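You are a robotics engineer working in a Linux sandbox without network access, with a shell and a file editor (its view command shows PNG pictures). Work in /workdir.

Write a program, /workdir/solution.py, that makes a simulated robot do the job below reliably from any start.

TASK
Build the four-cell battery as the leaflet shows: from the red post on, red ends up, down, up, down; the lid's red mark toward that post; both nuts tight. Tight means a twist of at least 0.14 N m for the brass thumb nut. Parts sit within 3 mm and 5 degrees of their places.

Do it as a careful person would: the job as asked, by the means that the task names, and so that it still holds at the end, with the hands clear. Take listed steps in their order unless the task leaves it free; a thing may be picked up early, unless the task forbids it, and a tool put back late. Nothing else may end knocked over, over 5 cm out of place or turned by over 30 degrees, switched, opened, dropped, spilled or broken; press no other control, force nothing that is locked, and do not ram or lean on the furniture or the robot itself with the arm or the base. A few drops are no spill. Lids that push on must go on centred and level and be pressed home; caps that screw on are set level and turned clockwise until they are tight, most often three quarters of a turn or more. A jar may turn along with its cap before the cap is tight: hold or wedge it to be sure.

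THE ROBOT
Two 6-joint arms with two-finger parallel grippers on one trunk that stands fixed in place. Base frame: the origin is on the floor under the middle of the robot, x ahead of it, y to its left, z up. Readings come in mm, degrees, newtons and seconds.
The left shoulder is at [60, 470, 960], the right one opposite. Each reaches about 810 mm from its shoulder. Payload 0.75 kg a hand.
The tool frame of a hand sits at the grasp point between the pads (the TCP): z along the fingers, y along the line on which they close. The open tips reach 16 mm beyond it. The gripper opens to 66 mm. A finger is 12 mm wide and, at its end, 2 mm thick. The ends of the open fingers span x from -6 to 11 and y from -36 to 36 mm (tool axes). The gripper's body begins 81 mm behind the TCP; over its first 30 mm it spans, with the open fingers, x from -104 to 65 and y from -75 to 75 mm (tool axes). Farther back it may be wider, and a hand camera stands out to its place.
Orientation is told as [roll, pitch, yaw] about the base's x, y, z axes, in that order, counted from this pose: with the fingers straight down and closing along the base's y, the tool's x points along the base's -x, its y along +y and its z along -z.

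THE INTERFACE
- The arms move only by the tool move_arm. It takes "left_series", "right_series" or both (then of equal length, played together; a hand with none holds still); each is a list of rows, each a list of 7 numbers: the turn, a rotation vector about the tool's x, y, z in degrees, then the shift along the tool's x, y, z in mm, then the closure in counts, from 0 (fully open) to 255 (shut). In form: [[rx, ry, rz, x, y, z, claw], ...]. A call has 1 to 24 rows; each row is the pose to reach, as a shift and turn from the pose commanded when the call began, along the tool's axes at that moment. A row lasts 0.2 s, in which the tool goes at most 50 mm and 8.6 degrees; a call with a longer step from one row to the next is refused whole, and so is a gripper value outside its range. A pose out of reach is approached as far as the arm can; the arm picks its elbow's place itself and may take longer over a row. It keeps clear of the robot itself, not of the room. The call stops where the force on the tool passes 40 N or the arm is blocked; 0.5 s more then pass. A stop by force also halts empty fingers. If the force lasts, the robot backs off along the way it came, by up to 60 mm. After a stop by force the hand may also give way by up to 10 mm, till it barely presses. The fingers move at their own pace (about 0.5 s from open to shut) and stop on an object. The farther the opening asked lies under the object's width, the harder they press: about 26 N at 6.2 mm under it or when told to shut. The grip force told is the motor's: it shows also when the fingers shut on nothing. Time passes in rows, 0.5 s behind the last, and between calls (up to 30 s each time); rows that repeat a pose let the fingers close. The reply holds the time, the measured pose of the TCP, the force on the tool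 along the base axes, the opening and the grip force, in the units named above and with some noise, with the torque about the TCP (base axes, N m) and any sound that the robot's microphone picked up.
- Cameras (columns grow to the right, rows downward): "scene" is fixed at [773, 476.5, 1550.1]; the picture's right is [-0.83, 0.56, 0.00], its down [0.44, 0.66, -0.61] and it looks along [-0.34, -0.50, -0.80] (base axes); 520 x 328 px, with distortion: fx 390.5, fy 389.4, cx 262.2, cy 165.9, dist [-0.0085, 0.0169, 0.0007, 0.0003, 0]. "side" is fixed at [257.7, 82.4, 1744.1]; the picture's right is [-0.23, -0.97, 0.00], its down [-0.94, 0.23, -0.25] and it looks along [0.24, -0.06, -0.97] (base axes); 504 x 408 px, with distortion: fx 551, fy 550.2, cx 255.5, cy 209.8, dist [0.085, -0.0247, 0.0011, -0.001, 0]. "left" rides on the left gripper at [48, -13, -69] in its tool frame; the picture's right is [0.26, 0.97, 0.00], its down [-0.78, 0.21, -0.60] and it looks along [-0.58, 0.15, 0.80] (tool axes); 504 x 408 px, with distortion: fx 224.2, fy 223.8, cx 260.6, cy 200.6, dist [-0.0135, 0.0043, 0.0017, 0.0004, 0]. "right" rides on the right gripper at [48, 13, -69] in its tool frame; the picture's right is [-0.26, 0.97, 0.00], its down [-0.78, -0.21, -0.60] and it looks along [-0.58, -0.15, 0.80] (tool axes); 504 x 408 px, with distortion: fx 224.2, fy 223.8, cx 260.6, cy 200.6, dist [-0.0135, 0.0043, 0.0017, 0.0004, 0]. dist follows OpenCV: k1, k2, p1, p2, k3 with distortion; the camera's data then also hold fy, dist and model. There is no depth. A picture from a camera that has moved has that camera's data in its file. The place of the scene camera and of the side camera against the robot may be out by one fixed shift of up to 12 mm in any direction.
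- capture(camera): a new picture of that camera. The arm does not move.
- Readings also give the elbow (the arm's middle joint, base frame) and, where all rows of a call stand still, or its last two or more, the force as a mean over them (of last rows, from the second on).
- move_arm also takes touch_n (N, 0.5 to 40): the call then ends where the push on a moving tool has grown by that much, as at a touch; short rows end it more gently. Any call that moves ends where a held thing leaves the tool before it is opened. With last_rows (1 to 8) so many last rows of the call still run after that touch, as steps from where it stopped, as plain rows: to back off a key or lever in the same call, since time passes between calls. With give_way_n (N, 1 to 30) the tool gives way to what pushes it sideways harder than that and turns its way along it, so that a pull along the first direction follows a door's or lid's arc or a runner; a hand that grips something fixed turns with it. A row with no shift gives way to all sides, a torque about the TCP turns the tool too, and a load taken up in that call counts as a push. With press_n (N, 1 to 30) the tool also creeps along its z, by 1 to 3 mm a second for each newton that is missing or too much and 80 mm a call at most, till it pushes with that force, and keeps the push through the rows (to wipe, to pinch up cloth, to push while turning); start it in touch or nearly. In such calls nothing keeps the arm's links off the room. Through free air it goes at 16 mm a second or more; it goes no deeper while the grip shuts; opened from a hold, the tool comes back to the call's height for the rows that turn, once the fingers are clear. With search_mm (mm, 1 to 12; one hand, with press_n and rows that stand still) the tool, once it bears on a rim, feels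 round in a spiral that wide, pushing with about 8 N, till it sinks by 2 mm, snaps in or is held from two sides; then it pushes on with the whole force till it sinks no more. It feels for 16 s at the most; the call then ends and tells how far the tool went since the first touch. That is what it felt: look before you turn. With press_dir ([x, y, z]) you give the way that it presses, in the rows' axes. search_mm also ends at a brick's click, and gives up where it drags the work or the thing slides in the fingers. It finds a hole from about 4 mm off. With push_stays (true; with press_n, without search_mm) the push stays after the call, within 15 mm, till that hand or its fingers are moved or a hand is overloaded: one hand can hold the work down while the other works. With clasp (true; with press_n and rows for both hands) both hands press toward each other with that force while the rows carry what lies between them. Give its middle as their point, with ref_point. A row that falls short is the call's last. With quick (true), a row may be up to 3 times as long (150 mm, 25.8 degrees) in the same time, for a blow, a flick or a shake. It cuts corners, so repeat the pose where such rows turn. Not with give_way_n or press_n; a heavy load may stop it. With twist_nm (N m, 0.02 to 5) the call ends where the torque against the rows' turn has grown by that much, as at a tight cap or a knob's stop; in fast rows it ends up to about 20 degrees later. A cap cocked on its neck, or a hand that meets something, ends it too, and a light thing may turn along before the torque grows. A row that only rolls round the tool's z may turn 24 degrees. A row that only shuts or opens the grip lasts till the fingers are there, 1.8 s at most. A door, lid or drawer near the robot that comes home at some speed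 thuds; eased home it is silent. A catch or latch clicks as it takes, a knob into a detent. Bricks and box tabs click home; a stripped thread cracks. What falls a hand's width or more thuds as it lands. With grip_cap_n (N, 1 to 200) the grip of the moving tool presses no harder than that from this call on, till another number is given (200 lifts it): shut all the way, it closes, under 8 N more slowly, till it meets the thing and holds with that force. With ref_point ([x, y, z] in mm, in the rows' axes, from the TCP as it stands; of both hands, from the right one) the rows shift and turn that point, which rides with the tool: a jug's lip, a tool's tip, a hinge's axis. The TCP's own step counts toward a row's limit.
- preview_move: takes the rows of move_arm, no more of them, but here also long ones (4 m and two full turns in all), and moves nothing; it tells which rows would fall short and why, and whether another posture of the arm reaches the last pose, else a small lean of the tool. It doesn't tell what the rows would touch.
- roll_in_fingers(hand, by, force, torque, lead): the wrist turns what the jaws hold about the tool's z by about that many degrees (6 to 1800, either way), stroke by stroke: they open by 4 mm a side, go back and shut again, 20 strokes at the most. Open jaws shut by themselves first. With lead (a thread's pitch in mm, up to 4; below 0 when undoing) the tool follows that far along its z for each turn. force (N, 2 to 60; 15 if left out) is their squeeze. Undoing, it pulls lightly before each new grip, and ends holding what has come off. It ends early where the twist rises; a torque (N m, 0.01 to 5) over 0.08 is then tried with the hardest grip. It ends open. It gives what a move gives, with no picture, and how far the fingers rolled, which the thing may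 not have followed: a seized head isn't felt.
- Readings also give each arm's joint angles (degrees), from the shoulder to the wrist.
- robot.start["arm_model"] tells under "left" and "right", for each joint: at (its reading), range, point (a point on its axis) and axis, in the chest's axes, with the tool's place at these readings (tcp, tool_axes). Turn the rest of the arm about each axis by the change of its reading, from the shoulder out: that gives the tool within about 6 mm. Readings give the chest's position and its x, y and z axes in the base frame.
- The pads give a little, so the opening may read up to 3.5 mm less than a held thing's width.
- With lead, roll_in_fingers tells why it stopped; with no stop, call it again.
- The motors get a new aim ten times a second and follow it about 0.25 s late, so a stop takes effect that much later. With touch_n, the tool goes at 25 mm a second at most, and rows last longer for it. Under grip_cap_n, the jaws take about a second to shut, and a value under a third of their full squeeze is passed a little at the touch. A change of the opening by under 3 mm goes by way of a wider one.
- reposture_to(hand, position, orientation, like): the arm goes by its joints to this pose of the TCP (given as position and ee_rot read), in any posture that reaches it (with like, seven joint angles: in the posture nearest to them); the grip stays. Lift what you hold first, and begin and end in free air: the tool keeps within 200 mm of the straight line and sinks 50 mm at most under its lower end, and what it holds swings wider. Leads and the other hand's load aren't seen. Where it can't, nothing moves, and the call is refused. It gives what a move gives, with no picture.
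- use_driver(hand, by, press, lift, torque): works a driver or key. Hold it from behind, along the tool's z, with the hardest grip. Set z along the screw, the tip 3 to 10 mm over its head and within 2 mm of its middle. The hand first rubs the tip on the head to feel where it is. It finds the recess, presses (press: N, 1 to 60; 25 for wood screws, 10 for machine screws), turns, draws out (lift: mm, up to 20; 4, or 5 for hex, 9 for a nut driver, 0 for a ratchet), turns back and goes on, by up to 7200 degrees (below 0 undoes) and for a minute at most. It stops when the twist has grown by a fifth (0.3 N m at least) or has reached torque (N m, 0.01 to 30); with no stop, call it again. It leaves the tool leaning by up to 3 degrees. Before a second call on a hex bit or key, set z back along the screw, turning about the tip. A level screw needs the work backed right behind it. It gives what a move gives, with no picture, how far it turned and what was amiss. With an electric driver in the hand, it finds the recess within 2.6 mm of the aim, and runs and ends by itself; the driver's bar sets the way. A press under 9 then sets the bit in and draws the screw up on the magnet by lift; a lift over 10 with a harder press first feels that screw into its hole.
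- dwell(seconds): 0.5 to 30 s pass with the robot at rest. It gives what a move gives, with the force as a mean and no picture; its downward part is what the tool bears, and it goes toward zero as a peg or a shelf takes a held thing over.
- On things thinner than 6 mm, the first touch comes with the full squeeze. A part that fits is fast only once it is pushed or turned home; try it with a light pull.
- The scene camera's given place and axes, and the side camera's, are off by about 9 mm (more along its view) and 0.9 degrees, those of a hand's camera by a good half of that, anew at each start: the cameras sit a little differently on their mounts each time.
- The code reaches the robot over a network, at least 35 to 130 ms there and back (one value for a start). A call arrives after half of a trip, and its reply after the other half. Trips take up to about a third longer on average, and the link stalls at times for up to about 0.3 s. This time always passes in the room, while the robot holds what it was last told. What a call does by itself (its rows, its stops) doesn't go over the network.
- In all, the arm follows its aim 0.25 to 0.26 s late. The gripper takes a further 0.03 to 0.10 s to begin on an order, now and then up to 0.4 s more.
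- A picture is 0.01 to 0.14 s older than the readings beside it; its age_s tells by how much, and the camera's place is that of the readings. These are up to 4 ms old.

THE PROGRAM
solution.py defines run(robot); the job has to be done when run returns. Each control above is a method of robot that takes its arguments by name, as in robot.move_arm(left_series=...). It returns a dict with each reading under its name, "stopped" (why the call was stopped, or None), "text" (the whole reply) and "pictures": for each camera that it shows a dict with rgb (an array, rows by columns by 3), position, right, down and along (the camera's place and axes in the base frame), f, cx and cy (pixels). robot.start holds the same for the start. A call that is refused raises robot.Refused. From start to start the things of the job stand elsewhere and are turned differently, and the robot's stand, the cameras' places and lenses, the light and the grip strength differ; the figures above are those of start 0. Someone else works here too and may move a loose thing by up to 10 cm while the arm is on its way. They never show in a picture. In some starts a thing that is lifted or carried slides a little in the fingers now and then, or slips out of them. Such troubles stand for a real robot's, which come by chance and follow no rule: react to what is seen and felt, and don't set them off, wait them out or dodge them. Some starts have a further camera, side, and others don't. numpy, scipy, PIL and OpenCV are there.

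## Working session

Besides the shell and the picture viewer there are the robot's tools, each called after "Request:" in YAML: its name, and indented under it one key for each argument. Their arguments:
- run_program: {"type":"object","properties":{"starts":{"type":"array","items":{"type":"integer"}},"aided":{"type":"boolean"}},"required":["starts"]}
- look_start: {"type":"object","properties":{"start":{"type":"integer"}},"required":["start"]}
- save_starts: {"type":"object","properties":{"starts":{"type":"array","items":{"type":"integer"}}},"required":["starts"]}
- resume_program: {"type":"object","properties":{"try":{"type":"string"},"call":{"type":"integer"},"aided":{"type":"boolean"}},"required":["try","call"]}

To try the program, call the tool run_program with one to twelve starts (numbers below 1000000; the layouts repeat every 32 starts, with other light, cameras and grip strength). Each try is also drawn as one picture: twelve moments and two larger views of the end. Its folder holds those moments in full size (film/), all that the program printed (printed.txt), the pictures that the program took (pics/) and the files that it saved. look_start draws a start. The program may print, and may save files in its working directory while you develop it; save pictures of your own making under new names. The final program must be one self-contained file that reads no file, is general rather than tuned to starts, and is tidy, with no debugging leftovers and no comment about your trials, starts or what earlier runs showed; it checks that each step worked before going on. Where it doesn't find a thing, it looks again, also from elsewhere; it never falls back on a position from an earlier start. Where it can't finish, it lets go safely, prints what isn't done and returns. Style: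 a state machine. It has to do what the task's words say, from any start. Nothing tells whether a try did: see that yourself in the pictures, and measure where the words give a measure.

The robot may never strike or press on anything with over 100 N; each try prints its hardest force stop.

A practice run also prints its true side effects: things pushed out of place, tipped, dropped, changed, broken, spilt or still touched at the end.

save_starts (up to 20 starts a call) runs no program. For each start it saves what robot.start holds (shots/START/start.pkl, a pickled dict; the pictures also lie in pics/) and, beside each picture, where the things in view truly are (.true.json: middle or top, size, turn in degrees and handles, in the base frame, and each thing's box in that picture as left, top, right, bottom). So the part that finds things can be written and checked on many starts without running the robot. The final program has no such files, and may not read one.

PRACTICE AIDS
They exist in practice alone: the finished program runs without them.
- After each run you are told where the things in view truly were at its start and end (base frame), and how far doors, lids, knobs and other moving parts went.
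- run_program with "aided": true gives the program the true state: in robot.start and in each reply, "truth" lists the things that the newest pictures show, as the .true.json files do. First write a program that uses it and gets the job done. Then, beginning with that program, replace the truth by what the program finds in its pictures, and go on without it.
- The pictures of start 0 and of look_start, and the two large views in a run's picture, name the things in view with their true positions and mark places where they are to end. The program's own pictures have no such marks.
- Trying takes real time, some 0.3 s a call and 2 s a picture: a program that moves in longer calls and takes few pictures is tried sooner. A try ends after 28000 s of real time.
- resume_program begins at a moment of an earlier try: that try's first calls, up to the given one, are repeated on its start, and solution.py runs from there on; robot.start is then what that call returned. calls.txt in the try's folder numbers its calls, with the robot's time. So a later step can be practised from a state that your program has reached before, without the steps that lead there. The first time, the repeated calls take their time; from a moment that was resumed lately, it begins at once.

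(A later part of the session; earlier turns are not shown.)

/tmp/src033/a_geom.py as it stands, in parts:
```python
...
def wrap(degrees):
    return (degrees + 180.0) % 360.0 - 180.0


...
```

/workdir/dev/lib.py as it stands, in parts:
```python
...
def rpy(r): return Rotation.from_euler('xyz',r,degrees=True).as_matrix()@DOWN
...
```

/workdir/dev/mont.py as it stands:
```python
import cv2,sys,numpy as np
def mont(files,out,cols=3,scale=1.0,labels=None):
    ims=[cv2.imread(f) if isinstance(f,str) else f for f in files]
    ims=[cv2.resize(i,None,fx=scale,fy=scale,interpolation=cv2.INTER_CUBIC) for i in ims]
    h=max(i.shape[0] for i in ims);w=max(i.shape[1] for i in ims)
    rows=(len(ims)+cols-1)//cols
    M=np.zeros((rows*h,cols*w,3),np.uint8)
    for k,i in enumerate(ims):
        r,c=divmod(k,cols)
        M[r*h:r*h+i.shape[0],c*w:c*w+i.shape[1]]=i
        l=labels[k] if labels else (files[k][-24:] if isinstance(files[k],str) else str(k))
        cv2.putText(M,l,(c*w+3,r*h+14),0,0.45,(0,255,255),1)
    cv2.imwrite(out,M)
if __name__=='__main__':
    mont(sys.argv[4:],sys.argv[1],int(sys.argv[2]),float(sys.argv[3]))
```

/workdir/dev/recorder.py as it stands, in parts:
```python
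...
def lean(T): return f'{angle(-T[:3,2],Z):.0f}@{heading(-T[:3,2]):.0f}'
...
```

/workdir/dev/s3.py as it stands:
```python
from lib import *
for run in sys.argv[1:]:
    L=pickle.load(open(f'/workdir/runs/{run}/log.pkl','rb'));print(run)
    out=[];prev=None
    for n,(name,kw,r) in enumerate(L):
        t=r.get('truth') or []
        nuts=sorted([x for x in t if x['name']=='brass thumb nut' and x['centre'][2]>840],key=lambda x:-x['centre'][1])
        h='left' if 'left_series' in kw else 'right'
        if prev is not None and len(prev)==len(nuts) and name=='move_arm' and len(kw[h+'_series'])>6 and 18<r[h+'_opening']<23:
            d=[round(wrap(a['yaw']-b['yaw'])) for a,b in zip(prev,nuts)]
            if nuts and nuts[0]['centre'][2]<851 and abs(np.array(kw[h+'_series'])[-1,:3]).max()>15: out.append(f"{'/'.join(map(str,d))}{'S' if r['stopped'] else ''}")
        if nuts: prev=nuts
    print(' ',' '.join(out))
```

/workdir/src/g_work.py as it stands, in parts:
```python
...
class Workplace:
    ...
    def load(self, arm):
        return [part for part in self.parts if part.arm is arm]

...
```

```bash
cd /workdir; grep "screw_down" runs/035_start34/out.txt | cut -c1-700; echo; for r in 32 45 48 50; do grep "screw_down" runs/035_start$r/out.txt | sed -E 's/ ([0-9]{2,3}) \1( \1)+/ \1.. /g' | cut -c1-400; done
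```

```text
#screw_down c351 t926  stroke right 125 38 R356:0.79 f0.57/1.0mm0d R359:0.83 f0.49/0.1mm0d 124 124 124 124 124 124 124 124 124 125 R422:0.58 f0.64/0.9mm1d sit [-0.3 0.3 2.1 0.5 1.1 -0.0] R425:0.88 f0.57/1.1mm0d R427:0.92 f0.56/0.7mm0d 124 124 124 124 124 123 124 123 16S 33 38 33 31S 33 29S 34 39 34 1S 34 1S R552:0.84 f0.55/0.8mm0d sit [0.1 -1.3 0.5 -0.4 0.2 -0.0] 
#screw_down c662 t1683  stroke right 180 0 R667:0.79 f0.60/1.4mm0d R669:0.77 f0.59/0.2mm0d 180 180 180 180 180 180 180 R716:0.74 f0.77/0.6mm2d sit [-0.6 -1.1 2.5 -1.4 -0.8 0.0] R719:0.70 f0.63/0.9mm0d R721:0.67 f0.61/0.2mm0d 180 180 180 180 179 39S 33 26S 33 2S 33 27S 33 28S 33 1S 33 1S R817:0.72 f0.64/1.3mm0d sit [-0.2 -1.8 2.0 0.3 0.3 -0.0] R819:0.83 f0.61/0.4mm0d R823:0.78 f0.67/0.3mm0d 2S 32 1S 33 38 33 2S 33 38 33 1S 33 1S R885:0.83 f0.67/0.7mm0d sit [-0.0 -1.6 3.1 -0.3 -0.2 0.0] R887:0.84 f0.63/0.2mm0d R890:0.77 f0.62/0.6mm0d 1S 34 38 34 2S 34 3S R925:0.85 f0.62/0.5mm1d sit [0.0 -1.9 3.6 -0.5 -0.3 0.0] R927:0.84 f0.64/0.1mm0d R929:0.79 f0.67/0.3mm0d 2S 34 2S 34 4S R953:0.84 f0.63/0.3mm
!!c953 screw_down: the nut on the black post is not seen to be tight
#screw_down c954 t2315  stroke right 125 38 R956:0.76 f0.50/0.5mm0d R958:0.81 f0.55/0.5mm0d 1S 34 38 34 4S 34 39 34 5S 34 5S R1022:0.93 f0.53/0.4mm0d sit [0.2 -2.2 0.8 0.4 -0.1 0.0] 
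#screw_down c1027 t2466  stroke right 180 0 R1030:0.87 f0.62/0.8mm0d R1032:0.77 f0.66/0.2mm0d 2S 34 4S 34 4S R1059:0.81 f0.61/1.1mm0d sit [-0.1 -1.2 2.1 0.3 0.2 -0.0] R1061:0.91 f0.63/0.4mm0d R1064:0.79 f0.66/0.2mm0d 3S 34 6S 35 5S R1092:0.91 f0.64/0.8mm0d sit [-0.2 -1.7 3.2 0.1 0.1 -0.0] R1094:0.91 f0.65/0.1mm0d R1098:0.79 f0.65/0.3mm0d 4S 35 4S 35 5S R1126:0.90 f0.65/0.5mm0d sit [0.1 -1.7 3.6 -0.1 -0.2 0.0] R1128:0.95 f0.67/0.2mm0d R1130:0.89 f0.69/0.2mm0d 4S 35 8S 35 5S R1157:0.90 f0.64/0.1mm0d sit [0.1 -1.7 3.6 -0.4 -0.1 0.0] R1159:0.91 f0.67/0.2mm0d R1163:0.87 f0.66/0.4mm0d 4S 35 7S 34 7S R1191:0.90 f0.64/0.8mm0d sit [-0.2 -1.6 3.9 -0.3 -0.4 0.0] 
!!c1191 screw_down: the nut on the black post is not seen to be tight
#screw_down c1197 t2775  stroke right 180 0 R1200:0.94 f0.66/0.7mm0d R1203:0.80 f0.61/0.2mm0d 5S 35 8S 35 8S R1232:0.87 f0.66/1.6mm1d sit [-0.4 -1.1 2.9 0.4 0.5 -0.0] R1234:0.94 f0.64/0.2mm0d R1236:0.85 f0.66/0.2mm0d 6S 35 10S 35 9S R1267:0.88 f0.63/0.6mm0d sit [-0.3 -1.4 3.4 -0.0 0.3 -0.0] R1269:0.94 f0.64/0.2mm0d R1271:0.85 f0.67/0.2mm0d 7S 
!!c1281 screw_down: what the right hand held has slipped
#screw_down c1290 t2947  stroke right 180 0 R1293:0.88 f0.64/1.3mm0d R1295:0.86 f0.64/0.3mm0d 7S 34 10S 35 9S R1324:0.89 f0.65/1.4mm0d sit [-0.2 -0.2 2.0 0.2 0.3 -0.0] R1326:0.90 f0.67/0.3mm0d R1328:0.82 f0.62/0.3mm0d 8S 34 10S 34 10S R1354:0.93 f0.65/0.9mm1d sit [-0.4 -0.9 3.1 0.3 0.4 -0.0] R1356:0.82 f0.65/0.2mm0d R1358:0.80 f0.66/0.5mm0d 8S 34 10S 34 12S R1388:0.83 f0.67/0.7mm0d sit [-0.3 -1.4 3.9 -0.1 0.2 -0.0] R1390:0.85 f0.65/0.1mm0d R1392:0.81 f0.64/0.5mm0d 10S 34 12S 34 12S R1420:0.80 f0.67/0.3mm0d sit [-0.2 -1.5 4.0 -0.4 -0.3 0.0] R1422:0.89 f0.67/0.2mm0d R1425:0.79 f0.66/0.4mm0d 10S 34 13S 35 13S R1451:0.82 f0.63/0.5mm0d sit [-0.2 -1.6 4.1 -0.2 0.1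 0.0] 
!!c1451 screw_down: the nut on the black post is not seen to be tight
#screw_down c1458 t3263  stroke right 180 0 R1461:0.88 f0.67/0.8mm0d R1463:0.78 f0.64/0.2mm0d 11S 34 13S 34 14S R1489:0.77 f0.63/1.1mm0d sit [-0.5 -0.9 2.6 0.3 0.4 -0.0] R1491:0.86 f0.64/0.4mm0d R1494:0.79 f0.63/0.1mm0d 12S 34 15S 34 13S R1521:0.83 f0.64/1.1mm0d sit [-0.4 -1.3 3.9 0.1 0.3 -0.0] R1523:0.91 f0.69/0.4mm0d R1525:0.77 f0.65/0.2mm0d 12S 34 15S 34 18S R1552:0.89 f0.58/1.0mm1d sit [-0.5 -2.0 4.7 0.5 -0.1 -0.0] R1554:0.90 f0.66/0.5mm0d R1556:0.78 f0.67/0.2mm0d 13S 34 14S 35 23S R1586:0.85 f0.55/1.7mm2d sit [-0.4 -2.6 5.8 1.7 -0.5 -0.0] R1588:0.93 f0.65/1.0mm0d R1593:0.80 f0.54/0.5mm0d 15S 
!!c1604 screw_down: what the right hand held has slipped
#screw_down c1613 t3556  stroke right 180 0 R1616:0.93 f0.68/0.7mm0d R1619:0.80 f0.63/0.2mm0d 13S 33 16S 34 16S R1645:0.89 f0.59/1.2mm0d sit [-0.1 -0.5 2.7 0.1 0.2 -0.0] R1647:0.84 f0.63/0.4mm0d R1650:0.79 f0.65/0.4mm0d 15S 34 17S 34 17S R1679:0.80 f0.63/0.6mm0d sit [-0.3 -1.0 3.2 -0.2 -0.1 0.0] R1681:0.82 f0.64/0.5mm0d R1685:0.81 f0.67/0.4mm0d 16S 34 20S 34 19S R1714:0.76 f0.59/1.3mm0d sit [-0.7 -1.4 4.1 0.4 -0.1 -0.0] R1716:0.88 f0.65/0.4mm0d R1719:0.82 f0.67/0.3mm0d 17S 34 19S 35 22S R1747:0.80 f0.64/1.0mm0d sit [-0.7 -1.7 4.6 0.3 -0.2 0.0] R1749:0.85 f0.67/0.6mm0d R1751:0.80 f0.59/0.4mm0d 17S 34 19S 35 20S R1777:0.82 f0.63/0.4mm0d sit [-0.5 -1.7 4.7 -0.4 0.2 -0.0] 
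!!c1777 screw_down: the nut on the black post is not seen to be tight
#screw_down c1784 t3883  stroke right 180 0 R1787:0.86 f0.63/0.7mm0d R1790:0.84 f0.62/0.2mm0d 18S 34 19S 34 21S R1816:0.71 f0.46/0.8mm0d sit [-0.4 -0.2 1.1 0.3 0.2 -0.0] 

#screw_down c521 t1332  stroke left 95 48 L526:0.71 f0.62/0.8mm0d L530:0.76 f0.75/0.5mm0d 94 95..  94 L614:0.67 f0.55/0.6mm2d sit [0.0 -0.0 1.7 -2.4 0.3 -0.0] L617:0.74 f0.51/0.7mm0d L619:0.77 f0.58/0.5mm0d 94 95..  43S 34 39 34 1S 34 1S L728:0.72 f0.56/0.4mm1d sit [0.4 -0.2 -0.3 0.9 -0.7 0.0] 
#screw_down c768 t1892  stroke right 80 48 R774:0.60 f0.62/0.4mm0d R780:0.56 f0.46/0.3mm0d 80..  79 80 80 79 80 79 80 80 79 80 79 80 79 R859:0.47 f0.57/0.8mm0d sit [-0.5 -0.4 2.3 -0.0 -0.0 -0.0] R861:0.53 f0.60/1.9mm0d R864:0.44 f0.47/0.4mm0d 80 79 80..  79 80 79 80 79..  16S 34 30S 34 31S 34 39 34 39 34 39 34 1S 34 39 34 2S R1022:0.51 f0.60/0.7mm2d sit [-2.4 -2.1 -0.1 2.3 -0.7 0.0] R1024:0.51 f0.
!!c1103 screw_down: the nut on the black post is not seen to be tight
#screw_down c1104 t2691  stroke left 95 48 L1107:0.62 f0.54/1.2mm1d L1110:0.58 f0.59/0.4mm0d 1S 34 2S 34 1S L1145:0.72 f0.64/0.5mm2d sit [-0.2 -0.6 -0.2 1.4 -1.1 0.0] 
#screw_down c1152 t2777  stroke right 80 48 R1156:0.71 f0.55/2.0mm0d R1161:0.58 f0.53/0.4mm0d 8S 35 40 34 39 35 39 34 39 34 11S 34 11S R1237:0.60 f0.53/0.4mm2d sit [-1.2 -2.0 -0.1 1.7 -1.3 0.0] 
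#screw_down c379 t940  stroke right 95 40 R384:0.97 f0.59/1.0mm0d R386:0.96 f0.60/0.3mm0d 94 94 95 94..  95 R463:0.71 f0.54/1.5mm1d sit [0.0 0.2 2.0 0.6 0.5 0.0] R465:1.00 f0.59/1.0mm0d R467:0.97 f0.62/0.3mm0d 94..  95 95 94 95 94 94 64S 34 1S 34 18S R556:0.83 f0.59/0.2mm1d sit [-0.1 -1.2 0.0 0.8 -0.6 0.0] 
#screw_down c593 t1432  stroke right 160 15 R598:0.60 f0.71/1.3mm0d R600:0.61 f0.61/0.1mm0d 159..  160 159 159 160 160 R646:0.69 f0.61/0.9mm1d sit [0.5 0.5 1.8 -1.3 -0.6 -0.0] R649:0.64 f0.68/1.1mm0d R651:0.63 f0.58/0.2mm0d 160..  159 160 117S 33 22S 33 23S R709:0.69 f0.52/0.7mm1d sit [0.8 -0.1 -0.4 -0.2 -0.5 -0.0] 
#screw_down c709 t1745  stroke right 105 45 R711:0.91 f0.50/1.5mm0d R713:1.00 f0.58/0.3mm0d 22S 34 22S 34 40 33 39 34 26S 33 28S 33 29S 33 
!!c792 screw_down: the right arm was stopped: stopped in row 13 (right hand): the held thing left the tool; the commanded pose is now the measured one
#screw_down c801 t1946  stroke right 105 45 R804:0.96 f0.63/1.4mm1d R808:0.98 f0.61/0.5mm0d 29S 33 39 34 30S 34 39 34 38 34 39 34 39 34 39 34 1S R902:0.98 f0.53/0.5mm2d sit [0.0 -2.3 0.5 1.6 -0.1 0.0] R904:0.96 f0.42/1.1mm0d R907:0.98 f0.63/0.3mm0d 1S 
!!c915 screw_down: the right arm was stopped: stopped in row 10 (right hand): the held thing left the tool; the commanded pose is now the measured one
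#screw_down c924 t2201  stroke right 95 40 R927:0.98 f0.61/1.5mm0d R929:0.98 f0.62/0.3mm0d 2S 34 38 33 38 34 1S 33 33S 33 38 34 1S 34 36S 34 38 R1025:0.72 f0.57/0.6mm1d sit [-0.2 -1.1 0.2 0.4 -0.3 0.0] R1027:0.96 f0.61/1.4mm0d R1030:1.00 f0.62/0.6mm0d 1S 33 38 34 2S 34 1S R1070:0.99 f0.56/0.9mm1d sit [0.0 -2.5 0.6 0.7 0.0 0.0] 
#screw_down c417 t1110  stroke left 120 38 L422:0.83 f0.53/0.2mm0d L428:0.82 f0.60/0.3mm0d 119..  L500:0.68 f0.52/0.7mm0d sit [-0.2 0.3 1.3 0.4 0.2 0.0] L503:0.84 f0.49/0.6mm0d L505:0.81 f0.64/0.1mm0d 119 119 120 119..  118 119 13S 34 10S 34 40 34 12S 34 13S L605:0.76 f0.46/0.6mm1d sit [0.4 -0.4 -0.1 0.3 0.7 0.0] 
#screw_down c778 t1991  stroke right 115 45 R783:0.69 f0.53/0.3mm0d R787:0.68 f0.53/0.3mm0d 114 115 114 114 115..  114..  R853:0.37 f0.70/1.4mm2d sit [0.1 -1.5 2.2 -1.3 0.9 0.0] R856:0.61 f0.55/0.5mm0d R858:0.64 f0.52/0.6mm0d 114..  30S 34 21S 34 39 34 22S 34 23S R958:0.44 f0.52/1.5mm1d sit [-1.3 -1.5 -0.1 0.7 -0.3 0.0] 
#screw_down c958 t2454  stroke left 120 38 L962:0.69 f0.45/1.6mm0d L968:0.66 f0.64/0.2mm0d 11S 34 8S 34 9S L1010:0.60 f0.56/0.5mm1d sit [-0.8 -1.1 0.2 0.0 1.0 0.0] 
#screw_down c630 t1538  stroke left 95 48 L635:0.77 f0.53/0.4mm0d L638:0.77 f0.61/0.1mm0d 94 94 95 94..  95 94 94 95 94..  L717:0.79 f0.58/0.7mm2d sit [-0.3 0.3 2.1 -2.4 -0.0 -0.0] L720:0.79 f0.50/0.7mm0d L724:0.77 f0.68/0.5mm0d 94..  95 95 94..  16S 34 1S 34 1S L820:0.73 f0.59/0.7mm1d sit [0.1 -0.4 -0.1 1.1 -1.0 -0.0] 
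#screw_down c852 t2053  stroke right 75 48 R857:0.68 f0.58/1.7mm1d R859:0.73 f0.58/0.4mm0d 75..  R938:0.37 f0.50/0.2mm1d sit [-0.4 -1.3 2.1 0.7 -0.6 0.0] R940:0.69 f0.57/1.0mm0d R944:0.64 f0.51/0.1mm0d 75..  17S 34 39 35 40 35 5S 35 7S R1050:0.51 f0.53/0.8mm2d sit [-0.8 -2.2 0.3 1.5 -1.7 -0.0] 
#screw_down c1050 t2534  stroke left 95 48 L1054:0.63 f0.51/0.7mm0d L1058:0.60 f0.61/0.2mm0d 1S 34 39 35 39 34 39 35 5S 35 5S L1116:0.75 f0.62/0.3mm2d sit [0.1 -0.6 -0.2 0.9 -1.7 -0.0] 
```

```bash
cd /workdir/dev; cat > s5.py <<'E'
from lib import *
import re
for d in sorted(glob.glob('/workdir/runs/03[345]_start*')):
    L=pickle.load(open(d+'/log.pkl','rb'));out=open(d+'/out.txt').read()
    if 'both nuts are tight' not in out: continue
    S=[(int(a),b,int(c),int(e)) for a,b,c,e in re.findall(r'#screw_down c(\d+) t\d+  stroke (\w+) (\d+) (\d+)',out)]
    Hy=[t for t in L[0][2]['truth'] if t['name']=='cell holder'][0]['centre'][1]
    res=[]
    for sign in (1,-1):
        tot=0;prev=None;hist=[];grip=[];lean=None
        for n,(name,kw,r) in enumerate(L):
            if n<S[0][0]: continue
            nut=[x for x in r.get('truth') or [] if x['name']=='brass thumb nut' and 845<x['centre'][2]<856 and abs(x['centre'][1]-Hy-61*sign)<8]
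            if not nut: continue
            h='left' if 'left_series' in kw else 'right'
            if prev is None:
                if any(s[0]==n for s in S): prev=nut[0]['yaw'];z0=nut[0]['centre'][2];lean=[s for s in S if s[0]==n][0]
                continue
            dd=-wrap(nut[0]['yaw']-prev);prev=nut[0]['yaw'];tot+=dd
            if name=='move_arm' and r['stopped'] and 'torque' in r['stopped'] and not hist: hist.append(tot)
            if name=='move_arm' and 18<r[h+'_opening']<23: grip.append(r[h+'_gripper_force'])
        res.append(f'{lean[1][0]}{lean[3]:2d} z0 {z0:.0f} stop {hist[0] if hist else 0:.0f} end {tot:.0f} grip {np.median(grip):.1f}')
    print(d[-11:],' | '.join(res))
E
python3 s5.py
```

```text
033_start20 r42 z0 854 stop 2193 end 2211 grip 26.0 | r 0 z0 854 stop 2183 end 2200 grip 26.1
033_start22 l 2 z0 854 stop 2176 end 2205 grip 23.0 | r13 z0 854 stop 2188 end 2214 grip 23.0
033_start26 r 2 z0 854 stop 2170 end 2219 grip 29.0 | r 0 z0 854 stop 2176 end 2208 grip 29.1
033_start30 r35 z0 854 stop 2189 end 2210 grip 24.3 | r 0 z0 854 stop 2176 end 2196 grip 24.3
033_start63 r35 z0 854 stop 2186 end 2217 grip 25.8 | r 2 z0 854 stop 2179 end 2204 grip 25.8
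/033_start8 r35 z0 854 stop 2195 end 2236 grip 26.0 | r 0 z0 854 stop 2177 end 2207 grip 25.7
034_start10 l45 z0 854 stop 2181 end 2216 grip 25.7 | r48 z0 854 stop 2189 end 2217 grip 25.7
034_start28 l32 z0 854 stop 2184 end 2213 grip 25.6 | r35 z0 854 stop 2203 end 2225 grip 25.6
/034_start3 l35 z0 854 stop 2204 end 2215 grip 25.8 | r 0 z0 854 stop 2180 end 2204 grip 25.7
035_start32 l48 z0 854 stop 2181 end 2241 grip 23.0 | r48 z0 854 stop 2193 end 2223 grip 23.1
035_start34 r38 z0 854 stop 2194 end 2217 grip 25.7 | r 0 z0 854 stop 2181 end 2232 grip 25.6
035_start36 l38 z0 854 stop 2189 end 2246 grip 24.1 | r15 z0 854 stop 2184 end 2230 grip 24.1
035_start37 l42 z0 854 stop 2188 end 2261 grip 25.7 | r10 z0 854 stop 2182 end 2211 grip 25.7
035_start39 l38 z0 854 stop 2180 end 2215 grip 25.6 | r40 z0 854 stop 2184 end 2217 grip 25.6
035_start43 l45 z0 854 stop 2208 end 2216 grip 29.0 | r35 z0 854 stop 2210 end 2224 grip 29.0
035_start45 r40 z0 854 stop 2186 end 2229 grip 25.6 | r15 z0 854 stop 2182 end 2204 grip 25.6
035_start47 l28 z0 854 stop 2195 end 2214 grip 29.0 | r30 z0 854 stop 2182 end 2210 grip 29.0
035_start48 l38 z0 854 stop 2269 end 2269 grip 25.6 | r45 z0 854 stop 2195 end 2222 grip 25.4
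035_start49 l30 z0 854 stop 2202 end 2225 grip 27.0 | r 0 z0 854 stop 2183 end 2207 grip 27.0
035_start50 l48 z0 854 stop 2237 end 2261 grip 30.0 | r48 z0 854 stop 2190 end 2212 grip 29.9
035_start59 r30 z0 854 stop 2197 end 2339 grip 25.7 | r 0 z0 854 stop 2196 end 2218 grip 25.7
```

```bash
cd /workdir/dev; python3 s3.py 035_start59 035_start37 035_start50 035_start48 035_start34 035_start32 035_start45 | cut -c1-900; python3 - <<'E'
import pickle,glob,collections
K=collections.Counter()
for d in sorted(glob.glob('/workdir/runs/035_start*')):
    for n,(name,kw,r) in enumerate(pickle.load(open(d+'/log.pkl','rb'))):
        for k in r:
            if not any(k.startswith(p) for p in('left_','right_','chest','stopped','time','truth','pictures','left joints','right joints','arm_model')): K[(k,str(r[k])[:60])]+=1
print(K.most_common(20))
E
```

```text
035_start59
  150 152 119S 13 17S 0 35 30 3S 31 0S 0/165 0/166 0/166 0/166 1/166 0/167 0/169 0/166 0/164 0/165 0/166 0/164 0/14S 0/20 0/1S 0/2 0/0S -1/-1S 2/0 7/0 0/0 0/0S 4/0 0/-1S
035_start37
  127 119 125 122 83S 6 9 4 1S 1 31 0 0S 0 0S 0/165 0/163 0/160 0/164 0/164 0/163 0/161 0/165 0/163 0/161 0/163 0/164 0/141S 0/18 0/0S 0/1 0/3 0/6 0/0S 0/1 0/-1S -1/0S 23/1 0/-1S 0/1 1/0 0/0 0/0 0/0 1/0S 1/0 -1/-1S 1/1 0/0 0/0 0/-1S 1/1 -1/0S
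035_start50
  94 96 86 97 93 94 93 9S 13 -1S 3 0S 0/-19 0/77 0/80 0/75 0/74 0/73 0/73 0/73 0/72 0/72 0/74 0/73 -1/73 1/72 0/74 0/72 0/73 0/73 0/72 0/73 0/71 -1/74 1/72 0/72 0/73 1/72 1/73 0/73 0/73 0/72 1/71 0/15S 0/14 0/4 0/4 0/1 0/0 0/0S 1/1 0/0S 0/-1S 1/1 3/0 1/0 1/0 0/0 1/0 1/0 0/-1S 1/0 0/-1S
035_start48
  120 110 109 108 116 114 88 -1S 1 -1S 0 0 0 0S 0 0S 0/-40 0/116 -1/110 1/108 0/109 0/108 0/108 0/108 0/107 0/108 0/108 0/108 0/108 0/109 0/108 0/107 0/107 0/108 0/107 0/108 0/107 -1/24S 1/25 0/1S 0/0 0/0 0/1 -1/0S 0/0 0/0S 1/0S 1/0 -1/0S 0/0 0/0S
035_start34
  120 123 124 122 93 1S 9 1 1 0S 1 0S 4 2 1 0S 1 0/-23 -1/165 1/166 0/166 0/165 0/166 -1/166 0/165 0/165 -1/165 0/165 0/165 0/158 0/36S 1/21 0/0S 1/1 0/0S 0/0 0/0S 0/1 -1/0S 1/1 -1/0S 1/0 1/1S 0/0S 0/1 0/0S 1/1 0/1 1/0 -1/0S 0/0 1/1 0/1 0/0S 0/0 0/1S 0/0S 0/0 0/1 0/0 0/0S 0/1 0/0S 0/0S 0/0 0/0S 0/1 0/0S 0/-1S 1/1 1/0 0/0 0/-1S 1/1 1/0 0/0 0/-1S 0/0 0/0S 0/1S 0/0 0/0S 0/1 0/0S 0/0S 0/0 0/0S 0/0 0/1S 0/1S 0/0 1/0S 0/1 0/0S 1/0S 1/0 0/1S 0/0 0/0S 0/0S 1/0 0/1S 0/1 0/0S 0/0S 1/0 0/0S 0/1 0/0S 0/0S 0/0 0/0S 0/0 0/1S 1/1S 1/0S 1/1 0/0S 1/0 1/0S 0/0S 0/0 1/1S 0/0 0/0S 1/0S 1/0 0/0S 1/1 0/0S 0/0S 0/0 -1/0S 0/0 0/0S 0/0S 0/1 0/1S 0/0 0/0S 1/0S 0/0 0/0S 0/1 0/0S 0/0S 0/0 0/0S 0/0 0/0S 0/0S 0/1 0/0S 0/0 0/0S 0/0S 0/0 0/0S 0/0 0/0S 0/0S 0/0S 0/1 0/0S 0/0 0/0S 0/0S 0/1 0/0S 0/0 0/0S 0/0S 0/0 0/0S 0/1 0/0S 0/0S 0/0 0/0S 0/0 0/1S 0/0S 0/0 0/0S 0/0 0/0S 0/0S 0/0 0/0S 0/1 0/0S
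035_start32
  97 93 95 96 87 99 27S 23 1 1 0S 1 -1S 0/80 0/82 0/79 0/74 0/73 0/71 0/72 0/71 0/73 1/72 0/72 0/72 0/73 0/72 0/72 0/71 0/72 0/71 1/73 1/73 0/73 0/74 0/72 0/72 0/71 0/73 0/72 0/71 0/73 0/70 0/10S 0/11 0/1S 0/0 0/1S 0/1 0/1 0/0 0/0 0/1 0/1 0/0 0/0S 0/1 0/1 0/0 0/0S -1/-1S 0/0 1/1S 0/0 0/1 0/0 0/1S 0/1 0/0 0/1 0/0 0/1 0/0S 0/0 0/0S 0/0S 1/0 0/0S 34/0 -1/0S 0/0S 1/1 1/1 0/0 0/1 1/1 1/1 0/0 0/1 0/1 -1/0S 0/0 0/0S
035_start45
  95 95 89 96 92 94 43S 5 2S 16 0S 0/159 0/161 0/153 1/159 0/159 1/158 0/162 0/152 0/159 0/160 0/159 0/161 -1/157 1/118S 0/22 -1/0S 1/1 -1/0S 0/0S 1/0 0/0S 0/0 1/0 1/0 1/0 0/0 1/0S 0/0 0/0S 1/0 0/0S 0/0 0/0S 1/0 1/0 1/0 0/0S 1/0 0/0 1/0 1/0 1/0 1/0 0/0 1/0 0/0 1/0 1/0 0/0S 0/0S 0/-1S 1/1 1/0 1/1 0/0 1/0 0/-1S 0/0 1/0S 0/0 1/0 0/0 0/-1S 0/0 1/0S 0/0 1/0 -1/-1S 1/1 0/0 1/0 -1/-1S 1/1 0/-1S
[(('taken', ''), 1874), (('heard', 'thud'), 1)]
```

```bash
cd /workdir/dev; cat > s6.py <<'E'
from lib import *
L=pickle.load(open(f'/workdir/runs/{sys.argv[1]}/log.pkl','rb'));prev=None
for n in range(int(sys.argv[2]),min(len(L),int(sys.argv[3]))):
    name,kw,r=L[n]
    if name!='move_arm': continue
    h='left' if 'left_series' in kw else 'right';rows=np.array(kw[h+'_series'])
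    t=r.get('truth') or []
    nuts=sorted([x for x in t if x['name']=='brass thumb nut' and x['centre'][2]>840],key=lambda x:-x['centre'][1])
    H=[x for x in t if x['name']=='cell holder']
    R=rpy(r[h+'_ee_rot']);M=np.array(r[h+'_wrist_torque'])
    if rows[-1,6]==255 and len(rows)>3:
        print(n,h[0],len(rows),'op',r[h+'_opening'],r[h+'_gripper_force'],'Mz %.2f M6 %.2f'%(M[2],M@R[:,2]),'F',r[h+'_force'],[x['yaw'] for x in nuts],nuts[0]['centre'],H[0]['yaw'] if H else '',H[0]['tilt'] if H else '',kw.get('twist_nm',''),'S' if r['stopped'] else '')
E
grep screw_down ../runs/035_start59/out.txt | cut -c1-420; python3 s6.py 035_start59 560 660; python3 s6.py 035_start59 790 866
```

```text
#screw_down c494 t1295  stroke right 150 30 R498:0.43 f0.56/3.6mm0d R504:0.46 f0.57/0.3mm0d 150 150 149 150 149 149 149 150 149 R565:0.51 f0.45/2.4mm2d sit [-1.7 0.6 3.5 1.5 0.6 -0.0] R568:0.43 f0.59/2.7mm0d R571:0.29 f0.54/0.3mm0d 149 150 149 149 149 119S 33 18S 35 39 33 2S 33 1S R650:0.34 f0.57/0.6mm0d sit [0.3 3.3 1.6 -0.2 -0.3 -0.0] 
#screw_down c686 t1768  stroke right 180 0 R691:0.78 f0.54/1.2mm0d R693:0.62 f0.49/0.1mm0d 180 180 180 180 180 180 180 R743:0.55 f0.75/1.4mm1d sit [0.1 -0.4 1.7 0.9 0.3 -0.0] R746:0.61 f0.59/2.1mm0d R752:0.51 f0.54/0.2mm0d 179 179 180 180 178 13S 34 1S 33 2S R810:0.56 f0.58/0.9mm1d sit [1.0 0.8 1.1 0.2 0.5 0.0] 
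#screw_down c810 t2073  stroke right 150 35 R812:0.35 f0.58/0.7mm0d R817:0.39 f0.55/0.5mm0d 3S 33 39 34 6S 34 8S R855:0.50 f0.58/0.6mm0d sit [0.2 2.0 1.5 0.1 -0.4 -0.0] 
560 r 23 op 20.1 24.2 Mz 0.10 M6 0.05 F [-6.0, -9.0, 0.3] [119.0] [435.0, -29.0, 851.0] -90.0 0 0.12 
575 r 23 op 20.1 24.2 Mz 0.10 M6 0.03 F [-5.6, -10.1, 0.1] [-27.0] [436.0, -28.0, 851.0] -90.0 1 0.12 
580 r 23 op 20.5 25.2 Mz 0.10 M6 0.03 F [-5.9, -8.7, -0.1] [-174.0] [437.0, -28.0, 851.0] -90.0 1 0.12 
585 r 23 op 20.8 26.0 Mz 0.08 M6 -0.01 F [-4.6, -8.1, -0.1] [37.0] [438.0, -28.0, 851.0] -90.0 2 0.12 
590 r 23 op 20.8 26.1 Mz 0.10 M6 -0.01 F [-5.3, -8.9, 1.2] [-114.0] [436.0, -28.0, 850.0] -90.0 1 0.12 
597 r 23 op 20.8 25.9 Mz 0.14 M6 -0.05 F [-5.9, -8.8, 0.2] [94.0] [436.0, -28.0, 850.0] -90.0 1 0.12 
602 r 23 op 20.1 25.3 Mz -0.15 M6 0.09 F [2.0, 4.2, 3.7] [-27.0] [435.0, -29.0, 849.0] -90.0 0 0.12 S
612 r 12 op 20.8 26.7 Mz 0.29 M6 -0.16 F [5.9, 5.2, 1.0] [-40.0] [435.0, -28.0, 849.0] -90.0 0  
616 r 13 op 20.8 25.0 Mz -0.16 M6 0.07 F [-4.1, -2.5, 0.6] [-57.0] [434.0, -28.0, 849.0] -90.0 0 0.17 S
622 r 12 op 20.5 26.6 Mz 0.04 M6 0.04 F [6.1, 4.8, 0.0] [-57.0] [435.0, -28.0, 849.0] -90.0 0  
627 r 13 op 20.1 25.7 Mz 0.16 M6 -0.05 F [5.5, 5.8, -0.7] [-92.0] [435.0, -28.0, 849.0] -90.0 0 0.17 
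631 r 12 op 20.1 25.8 Mz 0.24 M6 -0.13 F [7.3, 6.1, 0.5] [-122.0] [435.0, -28.0, 849.0] -90.0 0  
635 r 13 op 20.1 25.8 Mz -0.22 M6 0.15 F [-6.6, -4.6, -0.4] [-125.0] [434.0, -29.0, 850.0] -90.0 0 0.17 S
639 r 12 op 20.1 25.9 Mz 0.31 M6 -0.12 F [2.2, 0.5, 3.5] [-156.0] [436.0, -28.0, 849.0] -90.0 1  
644 r 13 op 20.5 25.4 Mz -0.06 M6 -0.02 F [-6.4, -4.9, -0.5] [-156.0] [435.0, -29.0, 850.0] -90.0 1 0.17 S
792 r 12 op 20.1 23.3 Mz 0.16 M6 -0.15 F [-3.7, -1.9, 5.6] [-156.0, -153.0] [436.0, -28.0, 849.0] -90.0 0  
797 r 13 op 20.1 25.6 Mz -0.03 M6 0.03 F [-1.9, -0.9, 0.3] [-156.0, -154.0] [438.0, -28.0, 850.0] -90.0 1 0.17 S
800 r 12 op 20.1 25.6 Mz 0.15 M6 -0.15 F [-4.4, -2.9, 7.1] [-156.0, -156.0] [436.0, -28.0, 849.0] -90.0 0  
805 r 13 op 20.1 26.5 Mz -0.04 M6 0.03 F [-3.8, -3.2, 0.0] [-156.0, -156.0] [436.0, -28.0, 849.0] -90.0 0 0.17 S
820 r 23 op 20.8 26.3 Mz -0.11 M6 0.08 F [-7.8, -5.3, 0.6] [-155.0, -155.0] [436.0, -28.0, 850.0] -89.0 0 0.12 S
825 r 12 op 20.1 24.1 Mz 0.25 M6 0.02 F [1.9, -1.5, 5.4] [-158.0, -156.0] [438.0, -26.0, 849.0] -90.0 2  
830 r 13 op 20.1 24.7 Mz 0.29 M6 -0.05 F [2.6, -0.5, 4.5] [-165.0, -156.0] [438.0, -25.0, 849.0] -90.0 2 0.17 
835 r 12 op 20.5 25.9 Mz 0.14 M6 -0.01 F [5.5, 4.1, 0.3] [-165.0, -156.0] [436.0, -28.0, 849.0] -90.0 0  
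840 r 13 op 20.1 26.2 Mz -0.25 M6 0.12 F [-7.2, -4.5, 0.3] [-165.0, -156.0] [435.0, -28.0, 849.0] -90.0 0 0.17 S
845 r 12 op 20.8 26.9 Mz 0.20 M6 -0.01 F [2.2, -1.2, 4.4] [-169.0, -156.0] [438.0, -25.0, 849.0] -90.0 2  
850 r 13 op 20.1 24.6 Mz -0.20 M6 0.04 F [-6.7, -5.1, 0.1] [-169.0, -155.0] [435.0, -28.0, 849.0] -90.0 0 0.17 S
```

```bash
cd /workdir/dev; cat > s7.py <<'E'
from lib import *
import re
for d in sorted(glob.glob('/workdir/runs/03[45]_start*')):
    L=pickle.load(open(d+'/log.pkl','rb'));out=open(d+'/out.txt').read()
    S=[(int(a),b,int(c),int(e)) for a,b,c,e in re.findall(r'#screw_down c(\d+) t\d+  stroke (\w+) (\d+) (\d+)',out)]
    Hy=[t for t in L[0][2]['truth'] if t['name']=='cell holder'][0]['centre'][1]
    res=[]
    for sign in (1,-1):
        tot=0;prev=None;lo,hi=[],[]
        for n,(name,kw,r) in enumerate(L):
            if n<S[0][0]: continue
            nut=[x for x in r.get('truth') or [] if x['name']=='brass thumb nut' and 845<x['centre'][2]<856 and abs(x['centre'][1]-Hy-61*sign)<8]
            if not nut: continue
            h='left' if 'left_series' in kw else 'right'
            if prev is None:
                if any(s[0]==n for s in S): prev=nut[0]['yaw'];lean=[s for s in S if s[0]==n][0]
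                continue
            dd=-wrap(nut[0]['yaw']-prev);prev=nut[0]['yaw'];tot+=dd
            if name=='move_arm' and len(kw[h+'_series'])>8 and r[h+'_opening']>30 and nut[0]['tilt']==0 and 20<tot:
                z=nut[0]['centre'][2]+tot/450-854;lo.append((z-.5,tot));hi.append((z+.5,tot))
        res.append(f'{lean[1][0]}{lean[3]:2d} z0 {max(lo)[0]:.2f}@{max(lo)[1]:.0f} .. {min(hi)[0]:.2f}@{min(hi)[1]:.0f} end {tot:.0f}')
    print(d[-11:],' | '.join(res))
E
python3 s7.py
```

```text
034_start10 l45 z0 0.07@2056 .. 0.12@280 end 2216 | r48 z0 0.06@703 .. 0.11@1173 end 2217
034_start28 l32 z0 0.08@2061 .. 0.12@1629 end 2213 | r35 z0 0.08@709 .. 0.12@279 end 2225
/034_start3 l35 z0 0.04@694 .. 0.12@278 end 2215 | r 0 z0 -0.08@1991 .. 0.10@722 end 2204
035_start32 l48 z0 0.07@2056 .. 0.12@280 end 2241 | r48 z0 0.04@2041 .. 0.08@1611 end 2223
035_start34 r38 z0 0.08@1610 .. 0.16@746 end 2217 | r 0 z0 -0.10@179 .. 0.09@1616 end 2232
035_start36 l38 z0 0.08@712 .. 0.12@1180 end 2246 | r15 z0 0.06@1601 .. 0.11@2074 end 2230
035_start37 l42 z0 0.08@1612 .. 0.16@745 end 2261 | r10 z0 0.04@2041 .. 0.15@1191 end 2211
035_start39 l38 z0 0.08@712 .. 0.14@1188 end 2215 | r40 z0 0.06@1154 .. 0.13@733 end 2217
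035_start43 l45 z0 0.06@1602 .. 0.11@2073 end 2216 | r35 z0 -0.00@674 .. 0.08@1613 end 2224
035_start45 r40 z0 0.05@2047 .. 0.11@275 end 2229 | r15 z0 0.02@1586 .. 0.09@2064 end 2204
035_start47 l28 z0 0.08@1162 .. 0.12@729 end 2214 | r30 z0 0.05@698 .. 0.10@272 end 2210
035_start48 l38 z0 0.07@1157 .. 0.10@2068 end 2269 | r45 z0 0.01@228 .. 0.09@2064 end 2222
035_start49 l30 z0 -0.18@145 .. 0.10@2072 end 2225 | r 0 z0 -0.06@1998 .. 0.11@725 end 2207
035_start50 l48 z0 0.17@1202 .. 0.21@1668 end 2261 | r48 z0 0.06@1600 .. 0.10@1169 end 2212
035_start59 r30 z0 -0.18@144 .. 0.11@1624 end 2339 | r 0 z0 -0.05@2003 .. 0.11@726 end 2218
```

```bash
cd /workdir/dev; export OMP_NUM_THREADS=1; cp -r ../src /tmp/src035; awk '/#inspect c605/,/#screw_down c778/' ../runs/035_start48/out.txt | cut -c1-250; cat > tr2.py <<'E'
from lib import *
L=pickle.load(open(f'/workdir/runs/{sys.argv[1]}/log.pkl','rb'))
H=np.array([t for t in L[0][2]['truth'] if t['name']=='cell holder'][0]['centre']);H[2]=758.8;last=None
for n in range(int(sys.argv[2]),min(len(L),int(sys.argv[3]))):
    name,kw,r=L[n]
    s=' '.join(f"{x['name'].split()[-1]}{(np.array(x['centre'])-H).round().astype(int).tolist()}y{x['yaw']:.0f}t{x['tilt']}" for x in r.get('truth') or [] if any(k in x['name'] for k in sys.argv[4:]))
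    h='left' if 'left_series' in kw or kw.get('camera')=='left' else 'right'
    if s!=last: print(n,name[:3],h[0],r.get(h+'_opening'),s,(r.get('stopped') or '')[:50])
    last=s
E
python3 tr2.py 035_start48 628 690 thumb holder
```

```text
#inspect c605 t1576 nut on the black post L608:0.89 L610:0.91 -> n[-121 -7 -4]t0y-38m1.60 
#take c610 t1595  pick right 20@-127 q73 R614:0.87 f0.65/0.8mm0d R619:0.87 f0.48/0.2mm0d R623:0.90 f0.64/2.6mm2d 
#carry c623 t1624  
#set_in c623 t1624  R627:0.57 f0.62/0.1mm1d L628:0.64 f0.46/2.0mm1d R632:0.54 f0.52/1.5mm0d L633:0.71 f0.39/1.5mm1d 
  LOWER [0.7 0.5 19.9 0.4 -0.3 -0.1] 25@-133 right q58 14 [-0.6 -0.5 11.7] 6 [-0.1 -0.1 5.4]
  R641:0.59 f0.45/7.7mm1d L642:0.74 f0.51/6.1mm2d NOSIT [-1.2 -1.0 -5.1 0.5 -3.3 -0.0] 
!!c642 set_in: the nut on the black post is not seen in its seat

#recover c642 t1656  
#inspect c645 t1667 nut on the black post R648:0.52 R651:0.63 NOSIT [-0.3 -2.9 -3.1 0.8 0.8 0.0] -> n[0 -63 89]t1y-46m1.60 
#take c651 t1684  pick right 69@-173 q86 R656:0.68 f0.44/3.0mm0d R659:0.63 f0.54/0.1mm0d R664:0.60 f0.53/1.7mm1d 
#carry c664 t1718  
#set_in c664 t1718  R669:0.54 f0.54/0.5mm1d L670:0.18 f0.48/0.4mm0d R673:0.67 f0.60/0.5mm1d L674:0.24 f0.51/0.7mm0d 
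  LOWER [-0.7 0.5 17.2 -0.1 0.3 0.3] 69@-98 right q81 11 [-1.0 0.1 11.3] 5 [0.7 -0.1 5.6]
  R682:0.62 f0.36/7.6mm0d L683:0.00 f0.70/5.8mm1d NOSIT [-0.4 -0.3 -5.4 -1.3 0.3 -0.0] 
!!c683 set_in: the nut on the black post is not seen in its seat

#recover c683 t1755  
#inspect c686 t1767 nut on the black post R689:0.64 R691:0.55 NOSIT [-0.7 -0.8 -5.0 -0.7 -1.6 -0.0] -> n[-1 -60 87]t2y157m1.60 
#take c691 t1781  pick left 77@157 q71 L696:0.79 f0.96/1.4mm0d L699:0.82 f0.96/0.4mm0d L707:0.44 L708:0.53 
#carry c708 t1816  
#set_in c708 t1816  L712:0.48 f0.44/1.4mm2d R713:0.33 fNO L716:0.50 
!!c716 set_in: the nut and the holder are not seen as they should be

#recover c716 t1837  L720:0.33 
#carry c720 t1846  
#set_in c720 t1846  L724:0.11 f0.47/1.9mm3d R725:0.35 fNO L727:0.63 
!!c727 set_in: the nut and the holder are not seen as they should be

#recover c727 t1866  L731:0.39 
#carry c731 t1875  
#regrasp c731 t1875  L734:0.83 fNO L735:0.64 
#inspect c743 t1905 nut on the black post L746:0.67 L749:0.88 -> n[-65 33 11]t90y-95m1.60 
#take c749 t1927  pick right 26@-111 q52 R753:0.73 f0.69/2.0mm0d R757:0.67 f0.75/0.3mm0d R761:0.69 f0.87/2.5mm1d 
#carry c761 t1958  
#set_in c761 t1958  R765:0.84 f0.86/0.8mm1d L766:0.86 f0.73/0.6mm1d R768:0.71 f0.77/0.7mm1d L769:0.84 f0.91/0.7mm0d 
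  LOWER [-0.2 -0.5 17.3 0.1 0.1 0.0] 67@179 right q77 11 [0.0 0.1 11.9] 6 [1.7 -1.6 5.1]
  R777:0.71 f0.66/0.5mm1d L778:0.84 f0.65/0.7mm0d sit [0.2 -0.2 4.8 -0.1 0.6 0.0] 
#book c778 t1991  holder [0.5 1.1 -0.3]
#screw_down c778 t1991  stroke right 115 45 R783:0.69 f0.53/0.3mm0d R787:0.68 f0.53/0.3mm0d 114 115 114 114 115 115 115 115 114 114 114 R853:0.37 f0.70/1.4mm2d sit [0.1 -1.5 2.2 -1.3 0.9 0.0] R856:0.61 f0.55/0.5mm0d R858:0.64 f0.52/0.6mm0d 114 114 11
628 cap l None nut[-19, -62, 126]y74t178 nut[0, 61, 90]y47t0 holder[0, 0, 48]y-90t0 
629 mov r 20.4 nut[0, -59, 118]y74t176 nut[0, 61, 90]y47t0 holder[0, 0, 48]y-90t0 
630 mov r 20.4 nut[-3, -62, 112]y74t177 nut[0, 61, 90]y47t0 holder[0, 0, 48]y-90t0 
631 mov r 20.4 nut[-1, -61, 113]y74t177 nut[0, 61, 90]y47t0 holder[0, 0, 48]y-90t0 
634 mov r 20.4 nut[0, -60, 114]y74t175 nut[0, 61, 90]y47t0 holder[0, 0, 48]y-90t0 
635 mov r 20.4 nut[-1, -61, 106]y74t176 nut[0, 61, 90]y47t0 holder[0, 0, 48]y-90t0 
636 mov r 20.4 nut[-1, -61, 100]y74t176 nut[0, 61, 90]y47t0 holder[0, 0, 48]y-90t0 
637 mov r 29.4 nut[-1, -61, 90]y74t180 nut[0, 61, 90]y47t0 holder[0, 0, 48]y-90t0 
660 mov r 34.0 nut[-1, -61, 90]y74t180 nut[0, 61, 90]y48t0 holder[0, 0, 48]y-90t0 
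662 mov r 20.2 nut[-1, -61, 91]y78t180 nut[0, 61, 90]y48t0 holder[0, 1, 48]y-90t0 
663 mov r 19.9 nut[-1, -61, 113]y78t180 nut[0, 61, 90]y48t0 holder[0, 0, 48]y-90t0 
665 mov r 19.9 nut[-60, -145, 52]y-39t99 nut[0, 61, 90]y48t0 holder[0, 0, 48]y-90t0 
666 mov r 19.9 nut[-1, -62, 189]y153t179 nut[0, 61, 90]y48t0 holder[0, 0, 48]y-90t0 
667 mov r 19.9 nut[-1, -61, 190]y153t179 nut[0, 61, 90]y48t0 holder[0, 0, 48]y-90t0 
668 mov l 65.9 nut[-1, -61, 191]y153t178 nut[0, 61, 90]y48t0 holder[0, 0, 48]y-90t0 
671 mov r 19.9 nut[-3, -58, 116]y153t180 nut[0, 61, 90]y48t0 holder[0, 0, 48]y-90t0 
672 mov r 19.9 nut[-2, -59, 115]y153t179 nut[0, 61, 90]y48t0 holder[0, 0, 48]y-90t0 
675 mov r 19.9 nut[-2, -59, 112]y153t179 nut[0, 61, 90]y48t0 holder[0, 0, 48]y-90t0 
676 mov r 19.9 nut[-2, -60, 106]y153t179 nut[0, 61, 90]y48t0 holder[0, 0, 48]y-90t0 
677 mov r 19.9 nut[0, -60, 100]y153t180 nut[0, 62, 90]y48t0 holder[0, 0, 48]y-90t0 
678 mov r 29.0 nut[-1, -60, 90]y156t180 nut[0, 61, 90]y48t0 holder[0, 0, 48]y-90t0 
```

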